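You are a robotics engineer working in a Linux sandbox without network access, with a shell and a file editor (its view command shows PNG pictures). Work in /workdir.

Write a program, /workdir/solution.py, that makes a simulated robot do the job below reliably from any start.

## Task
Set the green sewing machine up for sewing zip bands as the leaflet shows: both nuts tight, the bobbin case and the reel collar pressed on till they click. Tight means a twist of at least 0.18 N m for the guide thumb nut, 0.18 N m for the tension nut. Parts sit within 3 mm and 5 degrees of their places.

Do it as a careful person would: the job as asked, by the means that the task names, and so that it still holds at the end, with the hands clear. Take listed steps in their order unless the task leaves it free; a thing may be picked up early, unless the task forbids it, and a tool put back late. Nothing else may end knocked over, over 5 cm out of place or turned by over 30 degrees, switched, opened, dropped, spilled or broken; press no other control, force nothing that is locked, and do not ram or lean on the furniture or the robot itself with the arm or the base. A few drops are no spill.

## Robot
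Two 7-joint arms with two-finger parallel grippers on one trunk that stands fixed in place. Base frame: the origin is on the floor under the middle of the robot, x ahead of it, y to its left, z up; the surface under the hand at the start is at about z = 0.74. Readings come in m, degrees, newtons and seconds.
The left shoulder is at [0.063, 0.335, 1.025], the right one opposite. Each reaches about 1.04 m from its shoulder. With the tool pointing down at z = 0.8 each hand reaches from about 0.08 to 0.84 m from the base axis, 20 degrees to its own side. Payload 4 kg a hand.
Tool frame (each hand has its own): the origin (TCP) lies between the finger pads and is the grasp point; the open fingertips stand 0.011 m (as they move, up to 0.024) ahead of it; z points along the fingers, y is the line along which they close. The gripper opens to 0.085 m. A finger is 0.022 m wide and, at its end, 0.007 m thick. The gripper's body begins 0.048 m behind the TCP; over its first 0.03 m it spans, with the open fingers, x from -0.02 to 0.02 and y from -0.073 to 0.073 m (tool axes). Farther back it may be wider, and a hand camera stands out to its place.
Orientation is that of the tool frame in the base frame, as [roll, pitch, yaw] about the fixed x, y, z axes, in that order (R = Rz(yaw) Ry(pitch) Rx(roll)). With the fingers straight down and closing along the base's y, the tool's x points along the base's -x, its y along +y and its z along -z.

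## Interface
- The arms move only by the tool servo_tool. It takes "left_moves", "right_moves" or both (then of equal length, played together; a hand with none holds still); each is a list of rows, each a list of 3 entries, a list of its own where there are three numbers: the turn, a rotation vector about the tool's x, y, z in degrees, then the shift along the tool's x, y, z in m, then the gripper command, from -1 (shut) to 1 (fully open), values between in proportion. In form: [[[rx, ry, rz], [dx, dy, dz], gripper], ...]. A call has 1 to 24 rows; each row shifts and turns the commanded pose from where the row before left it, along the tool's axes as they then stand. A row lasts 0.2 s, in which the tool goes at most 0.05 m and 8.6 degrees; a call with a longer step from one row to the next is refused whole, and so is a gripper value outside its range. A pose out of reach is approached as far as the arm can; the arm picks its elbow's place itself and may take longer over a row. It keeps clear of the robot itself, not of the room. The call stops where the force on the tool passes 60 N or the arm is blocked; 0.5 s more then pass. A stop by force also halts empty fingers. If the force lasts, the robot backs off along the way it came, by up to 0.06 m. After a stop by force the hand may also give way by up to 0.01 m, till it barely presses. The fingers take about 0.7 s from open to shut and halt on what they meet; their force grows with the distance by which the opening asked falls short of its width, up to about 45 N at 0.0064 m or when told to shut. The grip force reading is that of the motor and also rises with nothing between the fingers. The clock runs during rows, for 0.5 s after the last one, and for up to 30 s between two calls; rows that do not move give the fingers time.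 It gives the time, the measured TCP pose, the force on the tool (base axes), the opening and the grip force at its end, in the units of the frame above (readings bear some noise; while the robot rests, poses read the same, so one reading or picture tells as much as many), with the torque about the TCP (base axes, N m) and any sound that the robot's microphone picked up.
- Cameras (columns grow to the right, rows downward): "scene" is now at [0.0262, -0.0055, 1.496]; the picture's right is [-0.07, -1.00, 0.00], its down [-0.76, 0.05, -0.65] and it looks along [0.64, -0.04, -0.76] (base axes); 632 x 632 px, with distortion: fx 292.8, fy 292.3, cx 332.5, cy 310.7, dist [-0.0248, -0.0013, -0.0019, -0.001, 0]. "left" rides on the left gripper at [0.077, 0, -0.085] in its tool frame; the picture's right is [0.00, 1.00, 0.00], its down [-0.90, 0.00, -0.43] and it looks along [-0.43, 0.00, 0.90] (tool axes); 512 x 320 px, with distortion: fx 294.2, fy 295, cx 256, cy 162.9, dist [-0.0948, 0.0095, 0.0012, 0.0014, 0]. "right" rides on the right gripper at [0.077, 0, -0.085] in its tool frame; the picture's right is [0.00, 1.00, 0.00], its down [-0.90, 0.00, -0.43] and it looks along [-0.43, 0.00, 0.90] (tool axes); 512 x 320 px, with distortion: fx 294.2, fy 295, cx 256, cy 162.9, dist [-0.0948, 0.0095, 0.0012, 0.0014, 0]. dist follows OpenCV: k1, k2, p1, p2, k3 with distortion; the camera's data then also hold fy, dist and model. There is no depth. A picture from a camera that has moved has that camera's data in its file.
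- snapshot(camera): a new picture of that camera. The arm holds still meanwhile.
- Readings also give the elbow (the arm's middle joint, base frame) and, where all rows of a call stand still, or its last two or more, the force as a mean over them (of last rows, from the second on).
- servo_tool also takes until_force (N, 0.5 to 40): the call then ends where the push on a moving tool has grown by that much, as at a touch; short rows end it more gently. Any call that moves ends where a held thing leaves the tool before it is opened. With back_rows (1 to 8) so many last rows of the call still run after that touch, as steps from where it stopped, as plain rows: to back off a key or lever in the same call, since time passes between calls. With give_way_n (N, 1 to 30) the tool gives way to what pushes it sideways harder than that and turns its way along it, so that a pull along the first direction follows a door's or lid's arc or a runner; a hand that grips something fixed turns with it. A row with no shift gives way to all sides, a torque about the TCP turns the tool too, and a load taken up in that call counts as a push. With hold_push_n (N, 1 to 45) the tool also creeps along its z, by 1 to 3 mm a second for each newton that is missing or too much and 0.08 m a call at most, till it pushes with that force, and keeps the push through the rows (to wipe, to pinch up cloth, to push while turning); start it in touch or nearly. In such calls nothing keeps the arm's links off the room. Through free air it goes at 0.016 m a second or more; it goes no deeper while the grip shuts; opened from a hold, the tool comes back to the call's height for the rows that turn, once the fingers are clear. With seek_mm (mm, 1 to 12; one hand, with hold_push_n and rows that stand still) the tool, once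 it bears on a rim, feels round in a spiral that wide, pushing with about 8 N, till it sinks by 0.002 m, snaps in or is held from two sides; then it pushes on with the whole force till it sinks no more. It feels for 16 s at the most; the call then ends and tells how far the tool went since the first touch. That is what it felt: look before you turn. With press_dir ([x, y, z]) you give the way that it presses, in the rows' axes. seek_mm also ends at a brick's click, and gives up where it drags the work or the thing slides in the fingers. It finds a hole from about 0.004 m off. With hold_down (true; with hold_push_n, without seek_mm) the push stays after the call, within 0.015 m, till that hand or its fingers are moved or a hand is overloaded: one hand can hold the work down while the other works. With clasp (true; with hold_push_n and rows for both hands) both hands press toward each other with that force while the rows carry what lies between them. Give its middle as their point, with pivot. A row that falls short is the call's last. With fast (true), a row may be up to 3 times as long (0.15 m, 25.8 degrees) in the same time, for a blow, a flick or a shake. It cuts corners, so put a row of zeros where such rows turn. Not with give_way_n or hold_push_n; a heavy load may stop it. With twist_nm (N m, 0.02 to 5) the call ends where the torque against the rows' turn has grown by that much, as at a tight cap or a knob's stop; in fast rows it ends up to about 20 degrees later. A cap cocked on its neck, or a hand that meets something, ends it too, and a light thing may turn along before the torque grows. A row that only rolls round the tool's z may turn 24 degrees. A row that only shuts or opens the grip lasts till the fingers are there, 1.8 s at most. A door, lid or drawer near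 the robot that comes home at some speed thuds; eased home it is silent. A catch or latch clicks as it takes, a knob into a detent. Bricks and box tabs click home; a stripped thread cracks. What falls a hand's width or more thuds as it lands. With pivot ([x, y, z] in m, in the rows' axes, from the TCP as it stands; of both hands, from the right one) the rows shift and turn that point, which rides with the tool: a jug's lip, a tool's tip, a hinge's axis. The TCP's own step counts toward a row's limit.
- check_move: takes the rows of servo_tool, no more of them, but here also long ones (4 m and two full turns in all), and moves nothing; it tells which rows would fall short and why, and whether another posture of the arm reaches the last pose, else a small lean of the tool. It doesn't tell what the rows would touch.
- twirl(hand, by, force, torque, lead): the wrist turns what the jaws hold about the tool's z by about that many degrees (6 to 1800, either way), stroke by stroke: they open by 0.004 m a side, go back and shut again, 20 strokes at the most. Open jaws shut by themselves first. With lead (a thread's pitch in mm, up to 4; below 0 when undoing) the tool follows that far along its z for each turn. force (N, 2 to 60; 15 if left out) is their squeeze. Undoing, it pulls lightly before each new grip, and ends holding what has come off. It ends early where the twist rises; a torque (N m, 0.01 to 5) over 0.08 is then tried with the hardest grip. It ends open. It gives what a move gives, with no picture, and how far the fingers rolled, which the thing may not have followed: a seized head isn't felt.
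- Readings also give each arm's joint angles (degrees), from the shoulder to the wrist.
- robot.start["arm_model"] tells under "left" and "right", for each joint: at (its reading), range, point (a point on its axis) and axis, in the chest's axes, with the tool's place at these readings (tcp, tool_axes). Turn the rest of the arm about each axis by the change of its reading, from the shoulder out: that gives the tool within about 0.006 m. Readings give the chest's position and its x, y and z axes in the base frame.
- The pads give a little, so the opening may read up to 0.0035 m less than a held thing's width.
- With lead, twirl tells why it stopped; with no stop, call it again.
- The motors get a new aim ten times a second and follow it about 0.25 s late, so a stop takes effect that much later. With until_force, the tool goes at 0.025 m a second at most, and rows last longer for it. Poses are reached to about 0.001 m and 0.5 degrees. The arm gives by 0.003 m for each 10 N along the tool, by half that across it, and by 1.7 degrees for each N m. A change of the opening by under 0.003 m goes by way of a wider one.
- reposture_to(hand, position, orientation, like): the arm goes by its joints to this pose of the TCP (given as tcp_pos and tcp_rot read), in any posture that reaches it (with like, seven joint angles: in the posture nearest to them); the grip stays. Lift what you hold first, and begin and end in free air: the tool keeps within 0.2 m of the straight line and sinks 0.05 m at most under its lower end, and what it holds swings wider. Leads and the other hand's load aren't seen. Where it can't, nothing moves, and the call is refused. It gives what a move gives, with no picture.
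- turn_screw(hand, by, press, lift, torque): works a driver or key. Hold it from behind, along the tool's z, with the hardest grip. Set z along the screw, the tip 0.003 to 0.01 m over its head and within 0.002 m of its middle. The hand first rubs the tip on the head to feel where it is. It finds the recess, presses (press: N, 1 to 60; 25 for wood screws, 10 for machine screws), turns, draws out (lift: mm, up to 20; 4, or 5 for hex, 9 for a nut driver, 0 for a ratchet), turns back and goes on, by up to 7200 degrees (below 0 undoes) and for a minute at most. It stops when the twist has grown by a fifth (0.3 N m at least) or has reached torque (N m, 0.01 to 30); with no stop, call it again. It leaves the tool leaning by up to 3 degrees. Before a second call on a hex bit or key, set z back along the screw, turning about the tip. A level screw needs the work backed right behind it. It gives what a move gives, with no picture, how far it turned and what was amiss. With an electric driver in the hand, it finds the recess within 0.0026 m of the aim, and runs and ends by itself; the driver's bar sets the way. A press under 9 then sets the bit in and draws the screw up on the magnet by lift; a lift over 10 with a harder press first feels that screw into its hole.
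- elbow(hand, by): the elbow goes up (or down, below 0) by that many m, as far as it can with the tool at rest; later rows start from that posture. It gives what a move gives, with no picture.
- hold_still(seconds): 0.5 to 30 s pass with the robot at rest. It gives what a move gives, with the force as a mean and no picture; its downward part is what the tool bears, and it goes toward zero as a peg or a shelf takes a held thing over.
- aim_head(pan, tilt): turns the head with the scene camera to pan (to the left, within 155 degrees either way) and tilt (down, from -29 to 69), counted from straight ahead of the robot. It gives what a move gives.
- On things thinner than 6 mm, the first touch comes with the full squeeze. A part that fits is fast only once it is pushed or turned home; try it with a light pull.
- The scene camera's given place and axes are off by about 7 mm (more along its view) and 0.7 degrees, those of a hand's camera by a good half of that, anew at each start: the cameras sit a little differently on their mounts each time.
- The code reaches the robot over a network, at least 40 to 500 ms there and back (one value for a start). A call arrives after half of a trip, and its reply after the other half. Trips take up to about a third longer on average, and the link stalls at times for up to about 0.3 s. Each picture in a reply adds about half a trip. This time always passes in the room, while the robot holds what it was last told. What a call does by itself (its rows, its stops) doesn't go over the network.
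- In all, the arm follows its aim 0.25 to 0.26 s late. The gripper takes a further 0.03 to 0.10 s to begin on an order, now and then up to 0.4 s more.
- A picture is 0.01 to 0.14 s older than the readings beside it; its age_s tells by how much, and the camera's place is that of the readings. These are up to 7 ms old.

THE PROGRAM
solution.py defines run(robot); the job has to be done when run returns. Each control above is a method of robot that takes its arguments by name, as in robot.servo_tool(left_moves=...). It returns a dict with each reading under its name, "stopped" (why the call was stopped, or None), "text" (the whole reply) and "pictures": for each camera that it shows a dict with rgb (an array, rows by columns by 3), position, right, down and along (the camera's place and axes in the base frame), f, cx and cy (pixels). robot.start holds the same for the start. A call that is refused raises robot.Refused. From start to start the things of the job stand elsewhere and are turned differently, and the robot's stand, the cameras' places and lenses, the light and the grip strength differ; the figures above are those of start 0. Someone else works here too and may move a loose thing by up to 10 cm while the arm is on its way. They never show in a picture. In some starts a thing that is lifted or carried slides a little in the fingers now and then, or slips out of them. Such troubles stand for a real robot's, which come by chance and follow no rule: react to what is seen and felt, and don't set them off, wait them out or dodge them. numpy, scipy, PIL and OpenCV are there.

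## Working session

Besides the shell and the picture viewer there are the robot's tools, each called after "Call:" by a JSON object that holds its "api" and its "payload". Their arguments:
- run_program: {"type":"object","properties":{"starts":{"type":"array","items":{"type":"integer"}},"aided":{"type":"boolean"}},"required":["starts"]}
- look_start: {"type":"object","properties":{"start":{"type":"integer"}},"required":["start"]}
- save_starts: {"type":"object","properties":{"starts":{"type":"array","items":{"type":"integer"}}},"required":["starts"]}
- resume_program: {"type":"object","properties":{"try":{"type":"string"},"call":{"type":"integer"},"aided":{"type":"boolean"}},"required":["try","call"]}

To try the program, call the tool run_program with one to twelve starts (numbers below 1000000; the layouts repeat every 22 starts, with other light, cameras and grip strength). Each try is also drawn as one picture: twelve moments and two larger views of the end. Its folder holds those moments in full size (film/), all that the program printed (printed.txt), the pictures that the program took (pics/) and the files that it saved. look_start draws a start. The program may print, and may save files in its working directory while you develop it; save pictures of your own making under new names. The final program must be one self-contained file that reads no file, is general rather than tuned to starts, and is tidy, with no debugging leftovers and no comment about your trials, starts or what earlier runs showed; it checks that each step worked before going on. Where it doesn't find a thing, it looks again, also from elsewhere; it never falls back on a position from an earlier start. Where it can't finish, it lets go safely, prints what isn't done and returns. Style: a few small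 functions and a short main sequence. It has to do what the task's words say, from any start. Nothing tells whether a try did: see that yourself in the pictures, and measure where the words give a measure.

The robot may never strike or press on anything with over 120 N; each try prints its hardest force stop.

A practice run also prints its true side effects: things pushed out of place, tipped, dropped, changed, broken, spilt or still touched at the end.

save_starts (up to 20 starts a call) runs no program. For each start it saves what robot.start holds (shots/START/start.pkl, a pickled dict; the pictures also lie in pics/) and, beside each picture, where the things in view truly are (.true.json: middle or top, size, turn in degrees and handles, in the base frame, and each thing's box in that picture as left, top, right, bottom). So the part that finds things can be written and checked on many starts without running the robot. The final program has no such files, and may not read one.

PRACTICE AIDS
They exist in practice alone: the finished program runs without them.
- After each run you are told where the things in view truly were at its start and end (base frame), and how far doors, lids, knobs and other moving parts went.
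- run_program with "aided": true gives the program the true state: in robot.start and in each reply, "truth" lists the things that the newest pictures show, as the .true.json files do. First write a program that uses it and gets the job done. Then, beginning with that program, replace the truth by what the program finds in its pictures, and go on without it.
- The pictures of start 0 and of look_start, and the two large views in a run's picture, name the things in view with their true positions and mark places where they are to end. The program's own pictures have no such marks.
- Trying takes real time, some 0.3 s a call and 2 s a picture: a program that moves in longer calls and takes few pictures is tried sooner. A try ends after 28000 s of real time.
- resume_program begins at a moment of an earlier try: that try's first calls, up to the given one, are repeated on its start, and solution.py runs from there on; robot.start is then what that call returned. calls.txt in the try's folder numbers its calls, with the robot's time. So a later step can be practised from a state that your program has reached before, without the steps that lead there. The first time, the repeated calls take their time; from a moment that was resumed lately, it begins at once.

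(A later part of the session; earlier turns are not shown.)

```bash
cd /workdir && cat src/c_parts.py
```

```text
# ---------------------------------------------------------------- the parts
# A part's frame lies in the middle of its underside.

@dataclass(eq=False)
class Part:
    name: str
    solids: list
    holes: list                 # rims that show besides the solids' edges: (radius, z, centre)
    looks: list                 # (material, points of it)
    spot: tuple                 # the blob to search for: (material, middle, radius)
    round: bool = True
    reversible: bool = False    # the same upside down
    pose: np.ndarray = None     # where it was last seen
    done: bool = False

    def at(self, frame):
        return [solid.moved(frame) for solid in self.solids]

    def middle(self, frames):
        return frames[..., :3, :3] @ np.mean(self.extent, axis=0) + frames[..., :3, 3]

    def lowest(self, frame):
        return min(apply(frame, self.rims[:, :3])[:, 2].min(), frame[2, 3])

    def rims(self):
        """Points and directions along all its sharp edges."""
        rows = np.vstack([solid.edges() for solid in self.solids])
        across = np.cross(rows[:, 3:], [0.3, 0.5, 0.8])
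        across /= length(across)[:, None]
        probes = [rows[:, :3] + a * across + b * np.cross(rows[:, 3:], across) for a, b, _ in ring(0.25, 0, count=16)]
        buried = np.mean(np.min([solid.distance(np.array(probes)) for solid in self.solids], axis=0) < 0, axis=0)
        sharp = (abs(buried - 0.5) > 0.13) & (buried < 0.9)
        return np.vstack([rows[sharp]] + [circle(radius, z, centre) for radius, z, centre in self.holes])

    def edges(self, eye):
        """Those of its edges and outlines that show from eye, all in its own frame."""
        rows = [self.rims]
        for solid in self.solids:
            if solid.radius and solid.half[2] > 3:
                across = min(solid.radius / max(length(eye[:2]), 1e-6), 1.0)
                for angle in np.arctan2(eye[1], eye[0]) + np.arccos(across) * np.array([-1, 1]):
                    out = np.array([np.cos(angle), np.sin(angle), 0])
                    way = UP - solid.taper * out
                    heights = np.linspace(-0.7, 0.7, int(2 + solid.half[2] / 4))[:, None] * solid.half[2]
                    line = solid.frame[:3, 3] + solid.radius * out + heights * way
                    rows.append(np.c_[line, np.tile(way, (len(line), 1))])
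        rows = np.vstack(rows)
        sight = eye - rows[:, :3]
        probes = rows[:, :3] + np.array([0.8, 2, 4, 7, 11, 17, 26, 40])[:, None, None] * sight / length(sight)[:, None]
        free = np.min([solid.distance(probes).min(0) for solid in self.solids], axis=0) > -0.2
        return rows[free, :3], rows[free, 3:]

    def extent(self):
        return self.rims[:, :3].min(0), self.rims[:, :3].max(0)

    @property
    def size(self):
        return np.ptp(self.extent, axis=0).max()

    def spheres(self):
        return np.c_[self.rims[::3, :3], np.zeros(len(self.rims[::3]))]


def round_part(name, solids, holes, material, **more):
    radius, height = max(s.radius for s in solids), holes[0][1]
    face = np.vstack([ring(radius * share, height - 2, count=8) for share in (0.55, 0.8)])
    more = {"looks": [(material, face)], "spot": (material, (0, 0, height - 2), radius), **more}
    return Part(name, solids, [(r, z, (0, 0)) for r, z in holes], **more)


def make_parts():
    """The parts in the leaflet's order."""
    disc = dict(name="tension disc", solids=[rod(8, (0, 4.2)), rod(15.9, (4.2, 4.8))], holes=[(3.4, 7)], material="metal", reversible=True)
    return [
        round_part("bobbin case", [rod(17, (1.2, 8.6), bore=13.8), rod(13.8, (1.2, 3.2)), rod(2.6, (3.2, 11.3))],
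                   [(13.8, 9.3), (1, 12.9)], "black"),
        round_part("large bobbin", [rod(12.9, (0.5, 11))], [(3, 11.2)], "metal",
                   reversible=True),
        Part("bay cover plate", [box((-32.8, 32.8), (-32.8, 32.8), (1, 2.8)), box((-18.7, -5.3), (-17.6, 17.6), (2.8, 14.3))], [],
             [("grey", corners((-28, 8, 28), (-28, 0, 28), [3])), ("black", corners((-15, -9), (-13, 0, 13), [14]))],
             ("grey", (0, 0, 3), 36), round=False),
        Part("zip guide", [box((-51.6, -48.8), (-21.8, 21.8), (0, 13.7)), box((-17, -14.4), (-21.8, 21.8), (0, 13.7)),
                           box((-48.8, -17), (-21.8, 21.8), (0, 2.5)), box((-14.4, 52.2), (-11, 11), (0, 5))],
             [(3.7, 5, (6.1, 0)), (3.7, 5, (38.1, 0))],
             [("brass", corners((-47, -33, -19), (-17, 0, 17), [5])), ("brass", corners((-4, 14, 30, 47), (-7, 7), [4]))],
             ("brass", (-33, 0, 5), 23), round=False),
        round_part("guide thumb nut", [rod(8, (0, 4.8)), rod(12.8, (4.8, 14.6))], [(3.5, 16), (11.7, 16), (3.5, 0)], "black"),
        round_part(**disc), round_part(**disc),
        round_part("tension spring", [rod(6.6, (0.3, 17.2))], [(4.4, 17)], "wire", reversible=True,
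                   spot=("wire", (0, 0, 11), 7), looks=[("wire", np.vstack([ring(3, z, count=5) for z in (8, 15)]))]),
        round_part("tension nut", [rod(8, (0, 5)), rod(13.8, (5, 14.6))], [(3.3, 16), (12.7, 16), (3.3, 0)], "red"),
        round_part("cone dish", [rod(28.7, (0.3, 10.8), bore=26.8), rod(26.8, (0.3, 4))], [(26.8, 11.7), (5.6, 4)], "black"),
        round_part("small thread cone", [rod(22.1, (4, 88), taper=0.093), rod(9.2, (88, 102)), rod(24.3, (0, 4))],
                   [(6, 102)], "cream", spot=("blue", (0, 0, 98), 10),
                   looks=[("cream", np.vstack([ring(14, z, count=6) for z in (50, 84)])), ("blue", ring(7.5, 101, count=6))]),
        round_part("zip reel", [rod(28, (0, 30))], [(5.7, 30)], "cream", reversible=True),
        round_part("reel collar", [rod(13.9, (0.6, 12.7))], [(5.4, 13.3)], "blue", reversible=True),
    ]


# ---------------------------------------------------------------- finding parts

def outline(part, frame, shot, solids):
    """The part's edges that a shot would show at this pose: their points, their pixels and normals in the
    picture, and shares that keep edges that fall together from counting twice."""
    points, ways = part.edges(apply(inverse(frame), shot.eye))
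    points, ahead = apply(frame, points), apply(frame, points + ways)
    pixels = shot.project(points)
    along = shot.project(ahead) - pixels
    seen = shot.sees(points, solids) & (length(along) > 0.1)
    seen &= seen.mean() > 0.4
    pixels, along = pixels[seen], along[seen]
    normals, apart = along[:, ::-1] * [-1, 1] / length(along)[:, None], pixels[:, None] - pixels
    overlap = ((apart * normals).sum(-1) / 1.8) ** 2 + (length(apart) / (4 * length(along) + 1)) ** 2
    return points[seen], pixels, normals, 1 / np.exp(-overlap).sum(0)


def sweep(part, frame, shots, solids, shifts):
    """Tries the pose at each of the shifts; gives how much of its outline shows at the best one, and that pose."""
    middles, score = part.middle(frame) + np.vstack([[0, 0, 0], shifts]), np.zeros(len(shifts))
    for shot in shots:
        _, pixels, normals, shares = outline(part, frame, shot, solids)
        if len(pixels):
            centres, ranges = shot.project(middles), length(middles - shot.eye)
            moved = centres[1:, None] + (pixels - centres[0]) * (ranges[0] / ranges[1:, None, None])
            doubled = np.c_[normals[:, 0] ** 2 - normals[:, 1] ** 2, 2 * normals.prod(1)] * shares[:, None]
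            score += read(shot.grain, moved).reshape(len(shifts), -1) @ doubled.ravel() / np.sqrt(shares.sum())
    return score.max(), pose(shifts[score.argmax()]) @ frame


def fit_part(part, frame, shots, solids, slack, reaches=(3, 2, 2), axes=np.eye(3)):
    """Moves the pose onto the part's edges in the shots, within slack along and about the given axes.
    Gives the pose, the share of its edges that were found, and how much edge there was to find."""
    moved = np.zeros(6)
    for reach in reaches:
        handle, rows = pose(part.middle(frame), axes), []
        for shot in shots:
            points, pixels, normals, shares = outline(part, frame, shot, solids)
            if len(points):
                change, steps = slopes(shot.rgb, pixels, normals, reach)
                offsets, strength = edge_offsets(length(change), steps, reach)
                ends = (pixels + normals * offsets[:, None])[:, None] + normals[:, None, ::-1] * [[1, -1], [-1, 1]]
                askew = length(np.diff(read(shot.rgb, ends), axis=1)[:, 0])
                rows.append(np.c_[pixel_shifts(shot, points, normals, handle), offsets, ramp(strength - askew, 1, 8), shares])
        if not rows:
            return frame, 0.0, 0.0
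        jacobian, (offsets, weights, shares) = np.vstack(rows)[:, :6], np.vstack(rows)[:, 6:].T
        step = robust_step(jacobian, offsets, weights * shares, 0.3 * reach, -moved, np.array(slack, float))
        moved += step
        frame = handle @ pose(step[:3], step[3:]) @ inverse(handle) @ frame
    return frame, np.average(weights * np.exp(-((offsets - jacobian @ step) / 0.9) ** 2), weights=shares), shares.sum()


def colour_match(part, frames, shots, solids):
    """For a stack of poses, how well the shots show the part's materials there and none of them around it."""
    low, high = part.extent
    if part.round:
        around = ring(high[0] + 3 + 0.3 * high[2], 0.6 * high[2], count=16)
    else:
        around = part.rims[:, :3] + 5 * np.sign(part.rims[:, :3]) * [1, 1, 0]
        around = around[np.min([solid.distance(around) for solid in part.solids], axis=0) > 4.5][::6]
    probes = [(material, points, 1 / len(part.looks)) for material, points in part.looks] + [(part.spot[0], around, -0.7)]
    middles = frames[:, :3, :3] @ part.spot[1] + frames[:, :3, 3]
    total, count = np.zeros(len(frames)), np.full(len(frames), 0.3)
    for shot in shots:
        seen = shot.sees(middles, solids)
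        if seen.any():
            for material, points, weight in probes:
                world = points @ frames[seen, :3, :3].transpose(0, 2, 1) + frames[seen, None, :3, 3]
                total[seen] += weight * read(shot.colours[material], shot.project(world)).mean(1)
            count += seen
    return total / count


def blobs(shot, material, radius, height):
    """The pixels of the clearest blobs of a material that have about this radius at this height."""
    size = radius * shot.focal[0] / max(length(shot.on_level(shot.centre, TABLE + 8 + height)[0] - shot.eye), 80)
    shrink = min(1.0, 5 / size)
    small = cv2.resize(shot.colours[material], None, fx=shrink, fy=shrink, interpolation=cv2.INTER_AREA)
    blob = cv2.GaussianBlur(small, (0, 0), 0.55 * size * shrink) - cv2.GaussianBlur(small, (0, 0), 1.3 * size * shrink)
    rows, columns = np.nonzero((blob == cv2.dilate(blob, np.ones((5, 5)))) & (blob > 0.08))
    best = np.argsort(-blob[rows, columns])[:5 if radius > 10 else 14]
    return (np.c_[columns, rows][best] + 0.5) / shrink - 0.5


LIFTS = (0, 8, 16)      # the table, a parts block, a pedestal on it


def ground(points, machine):
    """The height of the table, or of the machine's board, bed or seats, under each point."""
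    local, height = apply(inverse(machine), points), np.zeros(len(points))
    for solid in BODY[:5] + SEATS[1:]:
        over = solid.distance(np.c_[local[:, :2], np.full(len(local), solid.frame[2, 3])]) < 0
        height[over] = np.maximum(height[over], solid.frame[2, 3] + solid.half[2])
    return TABLE + height


def lies(part):
    """The ways in which the part may rest on the origin's level, as poses; the upright ones come first."""
    if not part.round:
        turns = [turn([0, 0, yaw]) for yaw in range(0, 360, 12)]
    else:
        turns = [np.eye(3)] + [turn([180, 0, 0])] * (not part.reversible)
        turns += [turn(22 * axis) for axis in ring(1, 0, count=6) if part.extent[1][0] > 10]
        if part.extent[1][2] > 0.8 * part.extent[1][0]:
            turns += [turn([0, 0, yaw]) @ turn([90, 0, 0]) for yaw in range(0, 180 if part.reversible else 360, 30)]
    return np.array([pose(-UP * part.lowest(pose(rotation=rotation)), rotation) for rotation in turns])


def guesses(part, shots, machine):
    """Poses of the part that would account for the blobs of its material, on the table or raised on a block."""
    material, middle, radius = part.spot
    frames = []
    for shot in shots:
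        pixels = blobs(shot, material, radius, middle[2])
        for lie, lift in itertools.product(lies(part) if len(pixels) else (), LIFTS):
            offset = apply(lie, middle)
            level = ground(shot.on_level(pixels, TABLE + offset[2] + 15), machine)
            for point in shot.on_level(pixels, np.maximum(level, TABLE + lift) + offset[2]):
                frames.append(lie.copy())
                frames[-1][:3, 3] += point - offset
    return np.reshape(frames, (-1, 4, 4))


@dataclass
class Sighting:
    pose: np.ndarray
    sure: float         # from 0 to about 0.9
    evidence: float     # tells apart the ways in which a part may lie at one place


def rate(part, frame, shots, solids, level):
    """Fits a pose to the shots, keeping it level or not, and judges the fit."""
    reaches = (7, 5, 4, 3, 2, 2) if not part.round else (3, 2, 2) if level else (4, 3, 3, 2, 2, 2)
    frame, support, amount = fit_part(part, frame, shots, solids, [5, 5, 4, *[1e-3 if level else 15] * 2, 15], reaches)
    colour = ramp(colour_match(part, frame[None], shots, solids)[0], -0.2, 0.35)
    support *= colour * ramp(TABLE - part.lowest(frame), 8, 2.5) * min(len(shots) / 2, 1)
    support *= (1 if level else 0.92) * (1 if frame[2, 2] > -0.5 else 0.96)
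    return Sighting(frame, support, (support - 0.3) * amount)


def best_lie(part, frames, shots, machine):
    """The best sighting to be had from some guessed poses at one place."""
    middle, blinds = part.middle(frames[0]), [solid.moved(machine) for solid in BODY]
    views = sorted((shot for shot in shots if shot.sees(middle[None], blinds)[0]), key=lambda s: length(s.eye - middle))[:4]
    steps, level, askew = np.arange(-10.5, 11, 1.5), [], []
    for frame in frames if views else ():
        floor = ground(part.middle(frame)[None], machine)[0]
        lifts = np.maximum(floor, TABLE + np.array(LIFTS)) - part.lowest(frame)
        if abs(frame[2, 2]) > 0.999:
            level += [sweep(part, frame, views, blinds, corners(steps, steps, [lift])) for lift in set(lifts)]
        else:
            askew.append(sweep(part, frame, views, blinds, corners(steps, steps, lifts[0] + np.arange(-10, 13, 2))))
    level, askew = ([frame for _, frame in sorted(swept, key=lambda found: -found[0])[:4]] for swept in (level, askew))
    rated = [rate(part, frame, views, blinds, True) for frame in level]
    rated += [rate(part, frame, views, blinds, False) for frame in askew + level[:0 if part.round else 3]]
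    return max(rated, key=lambda sighting: sighting.evidence, default=Sighting(frames[0], 0, 0))


def sightings(part, shots, machine, solids, places, tries):
    """The part's likeliest places that are clear of the solids, the best first.
    At each, so many ways of lying are tried."""
    frames = guesses(part, shots, machine)
    middles, ways = part.middle(frames), frames[:, :3, 2 if part.round else 0]
    spots = frames[:, :3, :3] @ part.spot[1] + frames[:, :3, 3]
    left = (abs(middles[:, 0] - 610) < 370) & (abs(middles[:, 1]) < 700)
    for solid in solids:
        left &= solid.distance(middles) > 2
    match = colour_match(part, frames, shots, [solid.moved(machine) for solid in BODY])
    match, found = match + 0.1 * (abs(frames[:, 2, 2]) > 0.999), []
    while len(found) < places and left.any():
        here = left & (length((spots - spots[np.argmax(np.where(left, match, -9))])[:, :2]) < part.spot[2] + 10)
        left &= ~here
        chosen = []
        while len(chosen) < tries and here.any():
            best = np.argmax(np.where(here, match, -9))
            alike = here & (length(ways - ways[best]) < 0.01)
            chosen.append(np.median(frames[alike & (length((spots - spots[best])[:, :2]) < 17)], axis=0))
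            here &= ~alike
        found.append(best_lie(part, chosen, shots, machine))
    found = [one for one in found if all(solid.distance(part.middle(one.pose)) > 0 for solid in solids)]
    return sorted(found, key=lambda sighting: -sighting.sure)
```

```bash
cd /workdir && cat src/d_arm.py src/e_bench.py
```

```text
# ---------------------------------------------------------------- where an arm can be

DOWN = np.diag([-1.0, 1.0, -1.0])
UPPER_ARM, FOREARM, HAND = 421.0, 314.0, 309.5
WIDE = 85.0


def stack(positions, rotations):
    frames = np.tile(np.eye(4), (len(rotations), 1, 1))
    frames[:, :3, :3], frames[:, :3, 3] = rotations, positions
    return frames


def downward(yaws, leans):
    """Tool orientations for each pair: at yaw 0 the camera is on the robot's side, and a lean above 0 raises it."""
    return turn(np.outer(yaws, UP)) @ DOWN @ turn(np.outer(leans, [0, 1, 0]))


def frames_of(settings):
    """Tool poses from rows of x, y, z, yaw, and the fingers' lean toward x and y."""
    swing = turn(np.c_[settings[:, 5], -settings[:, 4], np.zeros(len(settings))])
    return stack(settings[:, :3], swing @ turn(np.outer(settings[:, 3], UP)) @ DOWN)


def nearest(spheres, solids):
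    """The gap between each sphere (x, y, z, radius in the last axis) and the table or the nearest solid."""
    points, radii = spheres[..., :3], spheres[..., 3]
    gaps = np.minimum(points[..., 2] - TABLE - radii, 40.0)
    for solid in solids:
        reach = np.abs(solid.frame[:3, :3]) @ solid.half + 25
        near = (np.abs(points - solid.frame[:3, 3]) < reach + radii[..., None]).all(-1)
        if near.any():
            gaps[near] = np.minimum(gaps[near], solid.distance(points[near]) - radii[near])
    return gaps


def carried(frames, spheres):
    points = spheres[:, :3] @ frames[:, :3, :3].transpose(0, 2, 1) + frames[:, None, :3, 3]
    return np.concatenate([points, np.broadcast_to(spheres[:, 3:], points.shape[:2] + (1,))], axis=-1)


class Reach:
    """An arm's geometry, with its elbow up."""

    def __init__(self, shoulder):
        self.shoulder = shoulder

    def joints(self, frames):
        """Elbow, wrist, the camera's turn away from the elbow, and the room left to the nearest joint limit."""
        x, z = frames[:, :3, 0], frames[:, :3, 2]
        wrist = frames[:, :3, 3] - HAND * z
        span = length(wrist - self.shoulder)
        out = (wrist - self.shoulder) / span[:, None]
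        along = (UPPER_ARM ** 2 - FOREARM ** 2 + span ** 2) / (2 * span)
        rise = UP - out * out[:, 2:]
        rise *= (np.sqrt(np.maximum(UPPER_ARM ** 2 - along ** 2, 0)) / length(rise))[:, None]
        elbow = self.shoulder + out * along[:, None] + rise
        back = (elbow - wrist) / length(elbow - wrist)[:, None]
        bend = np.degrees(np.arccos(np.clip(-(back * z).sum(1), -1, 1)))
        roll = np.degrees(np.arctan2((np.cross(x, back) * z).sum(1), (back * x).sum(1))) % 360
        ease = np.min([722 - span, span - 285, bend - 18, 108 - bend, roll - 22, 338 - roll], axis=0)
        return elbow, wrist, roll, ease

    def room(self, frames, opening, solids, load=None):
        """For each tool pose, the gap to the surroundings and the room to the joint limits.
        The pads may come 3 mm closer than the rest; load holds spheres that ride with the tool."""
        elbow, wrist, _, ease = self.joints(frames)
        spheres = carried(frames, np.vstack([hand_spheres(opening)] + ([] if load is None else [load])))
        low_elbow = elbow - UP * 0.3 * np.maximum(elbow[:, 2:] - wrist[:, 2:], 0)
        forearm = [np.c_[wrist + (low_elbow - wrist) * share, np.full(len(frames), 50)] for share in (0.15, 0.3, 0.5, 0.7)]
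        gaps = nearest(np.concatenate([spheres, np.stack(forearm, axis=1)], axis=1), solids)
        gaps[:, :FINGER_SPHERES] += 3
        return gaps.min(1), ease

    def setting(self, frame):
        """The row for frames_of, with the yaw counted so that going from row to row avoids the wrist's stop."""
        z = frame[:3, 2]
        lean = z[:2] / max(length(z[:2]), 1e-9) * np.degrees(np.arctan2(length(z[:2]), -z[2]))
        x = turn([lean[1], -lean[0], 0]).T @ frame[:3, 0]
        _, wrist, roll, _ = self.joints(frame[None])
        about = np.degrees(np.arctan2(*(wrist[0] - self.shoulder)[1::-1])) + roll[0]
        return np.r_[frame[:3, 3], about + (np.degrees(np.arctan2(-x[1], -x[0])) - about + 180) % 360 - 180, lean]

    def waypoints(self, start, goal):
        """Settings that a route may go through: over either end, drawn in or not, and between them."""
        rows = []
        for end, other in ((start, goal), (goal, start)):
            out = (end[:2] - self.shoulder[:2]) / length(end[:2] - self.shoulder[:2])
            for lift, pull in itertools.product((0, 30, 70, 120, 190, 260, 330), (0, 50, 120)):
                place = end[:3] + np.r_[-out * pull, lift]
                rows += [np.r_[place, end[3:]], np.r_[place, other[3], end[4:]], np.r_[place, end[3], out * 15]]
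        middle = (start + goal) / 2
        for x, y, z in itertools.product((400, middle[0], 760), (start[1], middle[1], goal[1]), (870, 960, 1060)):
            rows.append(np.r_[x, y, z, middle[3], np.interp(x, (400, 760), (0, 25)), 0])
        return np.array(rows)

    def route(self, start, goal, opening, solids, load=None):
        """The settings of a short free way between two tool poses, or None."""
        start, goal = self.setting(start), self.setting(goal)
        nodes = np.vstack([start, goal, self.waypoints(start, goal)])
        gaps, ease = self.room(frames_of(nodes), opening, solids, load)
        keep = (np.arange(len(nodes)) < 2) | ((gaps > MARGIN) & (ease > 0))
        nodes, gaps, ease = nodes[keep], np.minimum(gaps[keep] - 1, MARGIN), np.minimum(ease[keep] - 3, 0)

        def free(a, b):
            share = np.linspace(0, 1, int(3 + 4 * rows_between(nodes[a], nodes[b])))
            way = share * 45 * rows_between(nodes[a], nodes[b])
            found = self.room(frames_of(nodes[a] + np.outer(share, nodes[b] - nodes[a])), opening, solids, load)
            needed = np.minimum(np.minimum(gaps[a] + 0.1 * way, gaps[b] + 0.1 * way[::-1]), MARGIN)
            return np.all(found[0] > needed) and np.all(found[1] > min(ease[a], ease[b]))

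        change = nodes[:, None] - nodes
        cost = rows_between(0, change) + length(change[..., :3]) / 90 + 4
        known = set()
        for _ in range(1500):
            distance, before = dijkstra(cost, indices=0, return_predecessors=True)
            if np.isinf(distance[1]):
                return None
            path = [1]
            while path[0] != 0:
                path.insert(0, before[path[0]])
            for leg in sorted(zip(path, path[1:]), key=lambda pair: min(pair)):
                if leg not in known and not free(*leg):
                    cost[leg] = np.inf
                    break
                known.add(leg)
            else:
                return nodes[path]
        return None


MARGIN = 16.0


def rows_between(a, b):
    """How many rows of 45 mm and 8 degrees it takes from one setting to another."""
    change = b - a
    return np.maximum(length(change[..., :3]) / 45, (abs(change[..., 3]) + length(change[..., 4:])) / 8)


# ---------------------------------------------------------------- moving an arm

class Lost(Trouble):
    """The part has left the fingers."""


class Arm(Reach):
    """One arm: its readings, the pose that it was last sent to (aim), and its moves."""

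    def __init__(self, robot, side):
        self.robot, self.side, self.sign = robot, side, 1 if side == "left" else -1
        start = robot.start
        super().__init__(1000 * np.array(start["chest position"]) + [60, 335 * self.sign, 0])
        self.take(start)
        self.aim, self.asked, self.moves, self.sounds = self.tool, WIDE, 1, []
        picture = start["pictures"][side]
        left, _, right = np.linalg.svd(np.array([picture["right"], picture["down"], picture["along"]]).T)
        self.camera = Camera(inverse(self.tool) @ pose(1000 * np.array(picture["position"]), left @ right))
        self.home = stack([330, 520 * self.sign, 1100], downward([180], [0]))[0]

    def take(self, reply):
        def reading(name):
            return np.array(reply.get(f"{self.side}_mean {name}", reply[f"{self.side}_{name}"]))
        self.tool = pose(1000 * reading("tcp_pos"), Rotation.from_euler("xyz", reading("tcp_rot"), True).as_matrix())
        self.force, self.torque = reading("force"), reading("ft_torque")
        self.opening, self.elbow = 1000 * reading("opening"), 1000 * reading("elbow")
        return reply

    def play(self, frames, **options):
        """Sends the tool through these poses; gives why it stopped early, if it did."""
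        for first in range(0, len(frames), 24):
            rows = []
            for frame in frames[first:first + 24]:
                step = inverse(self.aim) @ frame
                spin, shift = turn_vector(step[:3, :3]).round(1), step[:3, 3].round(1)
                rows.append([spin.tolist(), (shift / 1000).round(4).tolist(), self.asked / 42.5 - 1])
                self.aim = self.aim @ pose(shift, spin)
            reply = self.take(self.robot.servo_tool(**{f"{self.side}_moves": rows}, **options))
            self.sounds.append(str(reply.get("heard")))
            stopped = reply["stopped"] or next((key for key in reply if "out of reach" in key), None)
            if stopped:
                self.aim = self.tool
                if "left the tool" in stopped:
                    raise Lost("it slipped out of the fingers")
                return stopped
        return None

    def glide(self, goal, speed=1.0):
        """Goes straight to a pose or setting through free air, gently at both ends."""
        start = self.setting(self.aim)
        goal = self.setting(goal) if goal.ndim == 2 else goal
        steps = np.r_[0.4, np.ones(int(rows_between(start, goal) / speed)), 0.7, 0.4, 0.15, 0.05, 0]
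        stopped = self.play(frames_of(start + np.outer(np.cumsum(steps) / steps.sum(), goal - start)))
        if stopped:
            raise Trouble(f"the {self.side} arm was stopped: {stopped}")
        error = inverse(self.aim) @ self.tool
        if length(self.force) < 3:
            self.moves = self.moves + 1 if length(error[:3, 3]) < 4 else 1
            gain = max(1 / self.moves, 0.25)
            self.aim = self.aim @ pose(gain * error[:3, 3], gain * turn_vector(error[:3, :3]))

    def feel(self, goal, force):
        """Goes straight toward a pose till the push has grown by force; tells whether it touched."""
        way = goal[:3, 3] - self.aim[:3, 3]
        count = int(length(way) / 4) + 1
        frames = [pose(-way * share) @ goal for share in np.linspace(1, 0, count + 1)[1:]]
        return self.play(frames, until_force=force) is not None

    def set_opening(self, width):
        width = float(np.clip(width, 0, WIDE))
        if abs(width - self.asked) > 0.5:
            self.asked = width
            self.play([self.aim] * 2)

    def follow(self, route):
        for setting in route[1:]:
            self.glide(setting)
        if length(self.elbow - self.joints(self.tool[None])[0][0]) > 60:
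            self.take(self.robot.elbow(hand=self.side, by=0.2))
            self.aim = self.tool

    def unfold(self):
        """Goes to its home pose in a posture with the elbow up."""
        angles = Rotation.from_matrix(self.home[:3, :3]).as_euler("xyz", degrees=True)
        self.take(self.robot.reposture_to(hand=self.side, position=(self.home[:3, 3] / 1000).tolist(),
                                          orientation=angles.tolist(), like=[-34, 0, 0, 97, 0, 83, 34]))
        self.aim, self.moves = self.tool, 1

    def shoot(self):
        self.take(self.robot.hold_still(seconds=0.5))
        picture = self.robot.snapshot(camera=self.side)["pictures"][self.side]
        return Shot(picture, self.camera, self.tool, self.opening)


# ---------------------------------------------------------------- the bench

# For the left hand: where its camera stands, and the tool's yaw and lean. The right hand's are mirrored.
SURVEY = [((420, 440, 1140), 180, 15), ((600, 440, 1150), 180, 25), ((770, 420, 1150), 180, 28),
          ((770, 110, 1150), 180, 25), ((600, 130, 1150), 180, 25), ((560, 230, 1140), 270, 0),
          ((420, 120, 1140), 180, 15), ((560, -60, 1150), 90, 0)]


def backdrop(shots, machine):
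    """Solids for the leaflets and the wall, which rise behind the machine and lean away from it."""
    xs, ys = np.arange(700, 1100, 5.0), np.arange(-560, 760, 5.0)
    grid = np.stack(np.meshgrid(xs, ys, [TABLE]), -1)[:, :, 0]
    seen = np.array([shot.sees(grid, [solid.moved(machine) for solid in BODY]) for shot in shots])
    wood = np.array([read(shot.colours["wood"], shot.project(grid)) > 0.5 for shot in shots]) & seen
    covered = ((wood.sum(0) <= 0.25 * seen.sum(0)) & (seen.any(0) | (xs > 850))).astype(np.uint8)
    covered = cv2.morphologyEx(covered, cv2.MORPH_CLOSE, np.ones((3, 3), np.uint8))
    covered = cv2.morphologyEx(covered, cv2.MORPH_OPEN, np.ones((23, 23), np.uint8))
    solids = [box((1010, 1100), (-900, 900), (TABLE, 1600))]
    for first in range(0, len(ys), 12):
        rows, columns = np.nonzero(covered[first:first + 12])
        if len(columns) and xs[columns.min()] < 930:
            foot = pose([xs[columns.min()] - 4, 0, TABLE], [0, 36, 0])
            solids.append(box((0, 120), (ys[first + rows.min()] - 8, ys[first + rows.max()] + 8), (0, 335)).moved(foot))
    return solids


class Bench:
    """Both arms and all that is known of the work on the table."""

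    def __init__(self, robot):
        self.arms = [Arm(robot, "left"), Arm(robot, "right")]
        self.parts = make_parts()
        self.machine, self.body, self.fixed, self.busy = None, [], [], None

    def solids(self, *without):
        """Everything that a hand has to keep clear of, but for the given parts."""
        loose = [part for part in self.parts if part.pose is not None and part not in without]
        return self.fixed + [solid for part in loose for solid in part.at(part.pose)]

    def travel(self, arm, goal, held=None, grasp=None):
        """Takes the arm to a pose by a free route, once the other arm is out of the way."""
        if self.busy not in (None, arm):
            self.park()
        self.busy = arm
        load = None if held is None else carried(grasp[None], held.spheres)[0]
        route = arm.route(arm.aim, goal, arm.opening, self.solids(held), load)
        if route is None:
            raise Trouble(f"the {arm.side} arm has no free way")
        arm.follow(route)

    def park(self):
        if self.busy:
            self.travel(self.busy, self.busy.home)
            self.busy = None

    def survey(self):
        """Looks over the whole table from high above with both hands' cameras."""
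        shots = []
        for arm in self.arms:
            for eye, yaw, lean in SURVEY:
                axes = downward([yaw * arm.sign], [lean])[0]
                self.travel(arm, pose(np.multiply(eye, [1, arm.sign, 1]) - axes @ arm.camera.mount[:3, 3], axes))
                arm.set_opening(WIDE)
                shots.append(arm.shoot())
            learn_wood(shots[-len(SURVEY):])
        return shots

    def find_machine(self, shots):
        self.machine = fit_machine(shots, rough_machine(shots))
        self.body = [solid.moved(self.machine) for solid in BODY]
        self.fixed = self.body + [solid.moved(self.machine) for solid in CONTROLS + POSTS + SEATS]
        self.fixed += backdrop(shots, self.machine)

    def viewpoint(self, arm, point, slant, distance=180, avoid=()):
        """A free pose from which the hand's camera sees a point, about slant degrees from straight above
        and not from where the shots in avoid were taken; with its cost."""
        yaws, leans, ranges, aside = corners(range(0, 360, 20), (-15, -5, 7, 20, 33, 48),
                                             distance + np.array([0, 50, 110]), (-0.4, 0, 0.4)).T
        axes = downward(yaws, leans)
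        sight = aside[:, None] * (axes @ arm.camera.mount[:3, 0]) + axes @ arm.camera.mount[:3, :3] @ [0, -0.1, 1]
        sight /= length(sight)[:, None]
        eyes = point - sight * ranges[:, None]
        frames = stack(eyes - axes @ arm.camera.mount[:3, 3], axes)
        solids = self.solids()
        gaps, ease = arm.room(frames, WIDE, solids)
        rays = point + UP * 8 + (eyes - point)[:, None] * np.linspace(0.2, 1, 17)[:, None]
        blocked = nearest(np.concatenate([rays, np.zeros(rays.shape[:2] + (1,))], axis=-1), self.body).min(1) < 14
        roll = arm.joints(frames)[2] - arm.joints(arm.aim[None])[2]
        cost = abs(np.degrees(np.arccos(-sight[:, 2])) - slant) / 6 + (ranges - distance) / 25
        cost += abs(roll) / 60 + 3 * abs(aside) + 12 * blocked
        for shot in avoid:
            cost += 10 * ramp(length(sight - (point - shot.eye) / length(point - shot.eye)), 0.5, 0.1)
        cost[(gaps < MARGIN + 4) | (ease < 4)] = np.inf
        return frames[cost.argmin()], cost.min()

    def look_at(self, arm, point, slant, **options):
        """Takes a close picture of a point, with this arm unless the other gets a much better view."""
        views = [(self.viewpoint(other, point, slant, **options), other) for other in self.arms]
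        (frame, cost), arm = min(views, key=lambda view: view[0][1] + 5 * (view[1] is not arm))
        if np.isinf(cost):
            raise Trouble("no camera gets a view of it")
        self.travel(arm, frame)
        arm.set_opening(WIDE)
        return arm.shoot()
```

```bash
cd /workdir && for f in lib.py lib2.py hooks.py collect.py build.py t_plan.py t_survey.py t_close.py t_one.py; do echo "#### $f"; cat dev/$f; done; ls runs | tr '\n' ' '
```

```text
#### lib.py
import glob,sys,pickle,time
sys.path.insert(0,'/workdir')
from dev.data import *
DEBUG={}
for f in sorted(glob.glob('/workdir/src/[a-y]_*.py')): exec(compile(open(f).read(),f,'exec'))
NOM=pose([76.7,0,-84.3],np.array([[0,1,0],[-np.cos(np.radians(25.46)),0,-np.sin(np.radians(25.46))],[-np.sin(np.radians(25.46)),0,np.cos(np.radians(25.46))]]).T)
TT=pickle.load(open('/workdir/dev/truth.pkl','rb'))
def load(n,cal=True):
    cams={s:Camera(NOM.copy()) for s in('left','right')}
    m=None
    if cal:
        c=pickle.load(open('/workdir/dev/cal.pkl','rb'))[n]; m=c[0]; cams['left'].mount,cams['right'].mount=c[1:]
    S=[Shot(s,cams[s['side']],pose(s['tcp'],s['rot']),s['open']) for s in survey(n)]; learn_wood(S[:6]); learn_wood(S[6:])
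    return S,m
def old_shots():
    c=pickle.load(open('/workdir/dev/cal.pkl','rb'))[0]; S0,_=load(0); cams={'left':S0[0].camera,'right':S0[-1].camera}; out=[]
    for f in sorted(glob.glob('/workdir/runs/0[012]*_start0/shot_*.pkl')):
        s=pickle.load(open(f,'rb'))
        if not s.get('truth') or 'rot' not in s or np.ndim(s['rot'])!=2: continue
        sh=Shot(s,cams[s['side']],pose(np.array(s['tcp'])*1e3,s['rot']),s['open']*1e3); T=s['truth']
        sh.truth=T.get('things',[]) if isinstance(T,dict) else T; sh.file=f[14:]; sh.open=s['open']*1e3; out.append(sh)
    return out,c[0]
def crop(s,c,r,size=150):
    p=s.project(c); R=r*294/length(s.eye-c)*1.15
    g=np.stack(np.meshgrid(*[np.linspace(-R,R,size)]*2),-1)+p
    return read(s.rgb,g,cv2.INTER_CUBIC).clip(0,255).astype('u1'),(lambda q:(q-p+R)*(size-1)/(2*R))
NAMES=['bobbin case','large bobbin','bay cover plate','zip guide','guide thumb nut','tension disc','tension spring','tension nut','cone dish','small thread cone','zip reel','reel collar']
#### lib2.py
from lib import *
import os
def rdir(n): return glob.glob(f'/workdir/runs/0[23][890]_start{n}')[-1] if n in(0,4) else (glob.glob(f'/workdir/runs/029_start{n}')+glob.glob(f'/workdir/runs/030_start{n}'))[0]
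def shot_of(f,cams=None):
    d=pickle.load(open(f,'rb')); d['rgb']=cv2.imdecode(d['png'],1)
    s=Shot(d,cams[d['side']] if cams else Camera(d['mount'],d['wood']),d['tool'],d['open']); s.truth=d['truth']; s.side=d['side']; s.open=d['open']; s.file=f; return s
class Data:
    def __init__(s,n):
        s.n=n; s.d=f'/workdir/runs/028_start{n}' if n in(0,4) else rdir(n); I=pickle.load(open(s.d+'/index.pkl','rb')); s.m=I['machine']; s.idx=I['idx']
        s.cams={k:Camera(*v) for k,v in I['cams'].items()}; s.body=[b.moved(s.m) for b in BODY]; s.c={}
        if os.path.exists(s.d+'/recal.pkl'): s.m,s.cams['left'].mount,s.cams['right'].mount=pickle.load(open(s.d+'/recal.pkl','rb'))
    def __getitem__(s,i):
        if i not in s.c: s.c[i]=shot_of(s.d+'/s%03d.pkl'%i,s.cams)
        return s.c[i]
    @property
    def survey(s): return [s[i] for i in range(16)]
    def close(s,name):
        for k,c,a,b in s.idx:
            if k==name:
                T=[t for t in s[a].truth+s[b].truth if t['name']==k]
                if T:
                    t=min(T,key=lambda t:length(np.array(t['centre'])*1e3-c))
                    if length(np.array(t['centre'])*1e3-c)<1: yield t,[s[a],s[b]]

class true_parts:
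    def __init__(s,n):
        s.parts=make_parts(); T=list(TT[n])
        for p in s.parts:
            t=next((t for t in T if t['name']==p.name),None); T.remove(t); p.t=t
            p.c=np.multiply(t['centre'],1e3); p.pose=pose(p.c,turn([0,0,t['yaw']])@turn([t['tilt'],0,0]))@pose(-np.mean(p.extent,0))

def overlay(s,part,f,r=None,size=200,c=None):
    c=part.middle(f) if c is None else c; im,to=crop(s,c,r or part.size*.55+6,size); im=(255*(im/255)**.6).astype('u1')
    for q in to(outline(part,f,s,[])[1]): cv2.circle(im,tuple(q.round().astype(int).tolist()),1,(0,255,0),-1)
    return im
#### hooks.py
import pickle, time, traceback
DEBUG={}
np.set_printoptions(suppress=True,precision=1,linewidth=200)
class Log:
    f=None; n=0; truth={}; clock=0
def log(*a):
    if Log.f is None: Log.f=open('log.txt','w')
    print('[%4.0f]'%Log.clock,*a,file=Log.f,flush=True)
_take=Arm.take
def take(self,reply):
    Log.clock=reply.get('clock',Log.clock); self.reply=reply; return _take(self,reply)
Arm.take=take
def shoot(self):
    self.take(self.robot.hold_still(seconds=0.5))
    r=self.robot.snapshot(camera=self.side); p=r['pictures'][self.side]
    s=Shot(p,self.camera,self.tool,self.opening); s.truth=r.get('truth'); s.n=Log.n; Log.n+=1
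    pickle.dump(dict({k:v for k,v in p.items() if k!='rgb'},png=cv2.imencode('.png',p['rgb'])[1],side=self.side,tool=self.tool,open=self.opening,truth=s.truth,mount=self.camera.mount,wood=self.camera.wood,clock=Log.clock),open('s%03d.pkl'%s.n,'wb'))
    return s
Arm.shoot=shoot
#### collect.py
def run(robot):
    b=Bench(robot)
    for a in b.arms: a.unfold(); log(a.side,a.reply[a.side+'_joint angles'],list(a.reply))
    S=b.survey(); b.find_machine(S); log(b.machine[:3,3],DEBUG)
    T=[]
    for s in S:
        for t in s.truth:
            if not any(t['name']==u['name'] and np.allclose(t['centre'],u['centre'],atol=.01) for u in T): T.append(t)
    for p in b.parts:
        t=next((t for t in T if t['name']==p.name),None)
        if t: T.remove(t); p.pose=pose([*np.multiply(t['centre'][:2],1e3),t['foot_top_z'][0]*1e3],[0,0,t['yaw']]); p.c=np.multiply(t['centre'],1e3)
        else: log('no truth',p.name)
    idx=[]
    for p in sorted([p for p in b.parts if p.pose is not None],key=lambda p:p.c[1]):
        a=b.arms[int(p.c[1]<0)]
        try:
            s1=b.look_at(a,p.c,0,distance=180+60*(p.extent[1][0]>25)); s2=b.look_at(b.busy,p.c,33,avoid=[s1],distance=180+60*(p.extent[1][0]>25)); idx.append((p.name,p.c,s1.n,s2.n))
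            a=b.busy; e,w,roll,ease=a.joints(a.tool[None]); log(p.name,a.side,a.setting(a.tool),'err',a.tool[:3,3]-a.aim[:3,3],'roll',roll,'q',a.reply[a.side+'_joint angles'],'elbow',a.elbow-e[0])
        except Trouble as e: log(p.name,'TROUBLE',e)
    pickle.dump(dict(idx=idx,machine=b.machine,cams={a.side:(a.camera.mount,a.camera.wood) for a in b.arms}),open('index.pkl','wb'))
    b.park()
#### build.py
import glob,sys
s=''.join(open(f).read() for f in sorted(glob.glob('/workdir/src/[a-y]_*.py')))
for f in sys.argv[1:]: s+='\n\n'+open(f).read()
open('/workdir/solution.py','w').write(s)
#### t_plan.py
from lib import *
class Fake:
    def __init__(s,n): s.start=pickle.load(open(f'/workdir/shots/{n}/start.pkl','rb'))
def bench(n):
    b=Bench(Fake(n)); S,m=load(n)
    for a in b.arms: a.aim=a.tool=a.home
    b.arms[0].camera,b.arms[1].camera=S[0].camera,S[-1].camera
    b.machine=m; b.body=[s.moved(m) for s in BODY]; b.fixed=b.body+[s.moved(m) for s in CONTROLS+POSTS+SEATS]+backdrop(S,m)
    T=list(TT[n])
    for p in b.parts:
        t=next((t for t in T if t['name']==p.name),None); T.remove(t)
        p.c=np.multiply(t['centre'],1e3); p.pose=pose(p.c,turn([0,0,t['yaw']])@turn([t['tilt'],0,0]))@pose(-np.mean(p.extent,0))
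    return b
if __name__=='__main__':
  def follow(a,route): a.aim=a.tool=frames_of(route[-1:])[0]; L.append(len(route)-1)
  Arm.follow=follow; Arm.set_opening=lambda a,w:None
  class Sh: pass
  def shoot(a): s=Sh(); s.eye=(a.tool@a.camera.mount)[:3,3]; return s
  Arm.shoot=shoot; learn_wood_=learn_wood
  for n in map(int,sys.argv[1:]):
    b=bench(n); L=[]; t=time.time()
    print(n,[(t['centre'][0]*1e3-96,t['centre'][1]*1e3-210,t['centre'][1]*1e3+210) for t in TT[n] if t['name']=='leaflet'],[(apply(s.frame,-s.half*[1,1,1])[:2].round().tolist()) for s in b.fixed[27:]])
    for a in b.arms:
        print([round(a.joints(pose(np.multiply(eye,[1,a.sign,1])-downward([yaw*a.sign],[lean])[0]@a.camera.mount[:3,3],downward([yaw*a.sign],[lean])[0])[None])[3][0]) for eye,yaw,lean in SURVEY],a.joints(a.home[None]))
    for p in sorted(b.parts,key=lambda p:p.c[1]):
        try: s1=b.look_at(b.arms[int(p.c[1]<0)],p.c,0); s2=b.look_at(b.busy,p.c,33,avoid=[s1])
        except Trouble as e: print(p.name,e); continue
        print('   ',p.name,b.busy.side,[(round(length(s.eye-p.c)),round(np.degrees(np.arccos((s.eye-p.c)[2]/length(s.eye-p.c))))) for s in(s1,s2)],L); L.clear()
    print(time.time()-t)
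#### t_survey.py
from lib2 import *
from multiprocessing import Pool
cv2.setNumThreads(1)
def job(n):
    D=Data(n); S=D.survey; B=true_parts(n); sol=[s.moved(D.m) for s in BODY+POSTS+CONTROLS]+backdrop(S,D.m); R=[]
    for part in B.parts:
        if part.name not in KS or part is B.parts[6]: continue
        t0=time.time(); C=np.array([p.c for p in B.parts if p.name==part.name])
        for i,g in enumerate(sightings(part,S,D.m,sol,10 if part.size<20 else 5,3 if part.round else 8)):
            mid=part.middle(g.pose); e=mid-C[length(C-mid).argmin()]; o=min(B.parts,key=lambda p:length(p.c-mid)-p.size/2)
            R.append((part.name,n,length(e)<15,g.sure,o.name[-5:] if length(o.c-mid)<o.size/2+5 else mid.round().tolist(),e,tilt(g.pose),part.t['tilt'],time.time()-t0))
    return R
KS=[NAMES[int(a)] for a in sys.argv[1:]] or NAMES
R=sum(Pool(2).map(job,range(22)),[]); f2=lambda a:np.round(a,2).tolist()
for k in KS:
    T=[r for r in R if r[0]==k and r[2]]; T=[r for r in T if r[3]==max(u[3] for u in T if u[1]==r[1]) or k=='tension disc']; F=sorted([r for r in R if r[0]==k and not r[2]],key=lambda r:-r[3]); E=np.array([r[5] for r in T])
    print(k,len(T),'missing',sorted(set(range(22))-{r[1] for r in T}),'max',abs(E).max(0),'t %.1f'%np.mean([r[8] for r in T]),[(r[1],round(r[6]),r[7]) for r in T if abs(r[6]-r[7])>30])
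    print('   true ',[(r[1],f2(r[3])) for r in sorted(T,key=lambda r:r[3])[:3]],'on part',[(r[1],f2(r[3]),r[4]) for r in F if type(r[4])==str][:2],'else',[(r[1],f2(r[3]),r[4]) for r in F if type(r[4])!=str][:2])
#### t_close.py
from lib2 import *
from multiprocessing import Pool
cv2.setNumThreads(1)
def job(n):
    D=Data(n); P={p.name:p for p in make_parts()}; sol=[s.moved(D.m) for s in BODY+POSTS]; R=[]; B=true_parts(n)
    for k in KS:
        for t,V in D.close(k):
            c=np.array(t['centre'])*1e3; t0=time.time(); part=P[k]; got=False
            C=np.array([u['centre'] for s in V for u in s.truth if u['name']==k])*1e3
            for g in sightings(part,V,D.m,sol+[s for p in B.parts if p.name!=k for s in p.at(p.pose)],3,20 if part.round else 14):
                sc,f,r=g.sure,g.pose,g.evidence
                e=part.middle(f)-C[length(C-part.middle(f)).argmin()]
                if length(e)<12 and length(part.middle(f)-c)>15: continue
                if length(e)<12 and got: continue
                got|=length(e)<12
                R.append((k,n,length(e)<12,sc,r,e,tilt(f),t['tilt'],time.time()-t0,part.middle(f)))
    return R
KS=[NAMES[int(a)] for a in sys.argv[1:]] or NAMES
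R=sum(Pool(2).map(job,range(22)),[]); f2=lambda a:np.round(a,2).tolist()
for k in KS:
    T=[r for r in R if r[0]==k and r[2]]; F=[r for r in R if r[0]==k and not r[2]]; E=np.array([r[5] for r in T])
    print(k,'missing',sorted(set(range(22))-{r[1] for r in T}),'err mean',E.mean(0),'sd',E.std(0),'max',abs(E).max(0),'t %.1f'%np.mean([r[8] for r in T]),'tilt sd %.1f'%np.median([abs(r[6]-r[7]) for r in T]))
    print('   true ',[(r[1],f2(r[3]),f2(r[4])) for r in sorted(T,key=lambda r:r[3])[:3]],'false',[(r[1],f2(r[3]),r[9].round().tolist()) for r in sorted(F,key=lambda r:-r[3])[:2]])
    w=[(r[1],round(r[6]),r[7]) for r in T if abs(r[6]-r[7])>4]
    if w: print('   tilt',w)
#### t_one.py
from lib2 import *
P={p.name:p for p in make_parts()}; ims=[]
for a in sys.argv[1:]:
    k,n=map(int,a.split(':')); k=NAMES[k]; D=Data(n); part=P[k]; c,i,j=[x[1:] for x in D.idx if x[0]==k][0]; V=[D[i],D[j]]
    c=np.array([t for s in V for t in s.truth if t['name']==k][0]['centre'])*1e3
    G=sightings(part,V,D.m,[s.moved(D.m) for s in BODY+POSTS],3,20); F=guesses(part,V,D.m)
    print(k,n,[(round(g.sure,2),round(g.evidence),(part.middle(g.pose)-c).round().tolist(),round(tilt(g.pose))) for g in G],'nearest guess',length(part.middle(F)-c).min().round(1))
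    g=min(G,key=lambda g:length(part.middle(g.pose)-c))
    ims+=[overlay(s,part,g.pose,c=c,size=170) for s in V]+[cv2.resize(cv2.cvtColor((255*read(s.colours[part.spot[0]],np.stack(np.meshgrid(*[np.linspace(-1,1,170)*(part.size+15)*294/length(s.eye-c)]*2),-1)+s.project(c))).clip(0,255).astype('u1'),8),(170,170)) for s in V]
grid(ims,8)
003_start0 004_start0 005_start0 006_start0 007_start0 008_start0 009_start0 010_start0 011_start0 012_start0 013_start0 014_start0 015_start0 016_start0 017_start0 018_start0 019_start0 020_start0 021_start0 022_start0 023_start0 024_start0 025_start1 025_start2 026_start0 026_start10 026_start11 026_start3 026_start4 026_start5 026_start6 026_start7 026_start8 026_start9 027_start12 027_start13 027_start14 027_start15 027_start16 027_start17 027_start18 027_start19 027_start20 027_start21 028_start0 028_start4 029_start1 029_start10 029_start11 029_start2 029_start3 029_start5 029_start6 029_start7 029_start8 029_start9 030_start12 030_start13 030_start14 030_start15 030_start16 030_start17 030_start18 030_start19 030_start20 030_start21 
```

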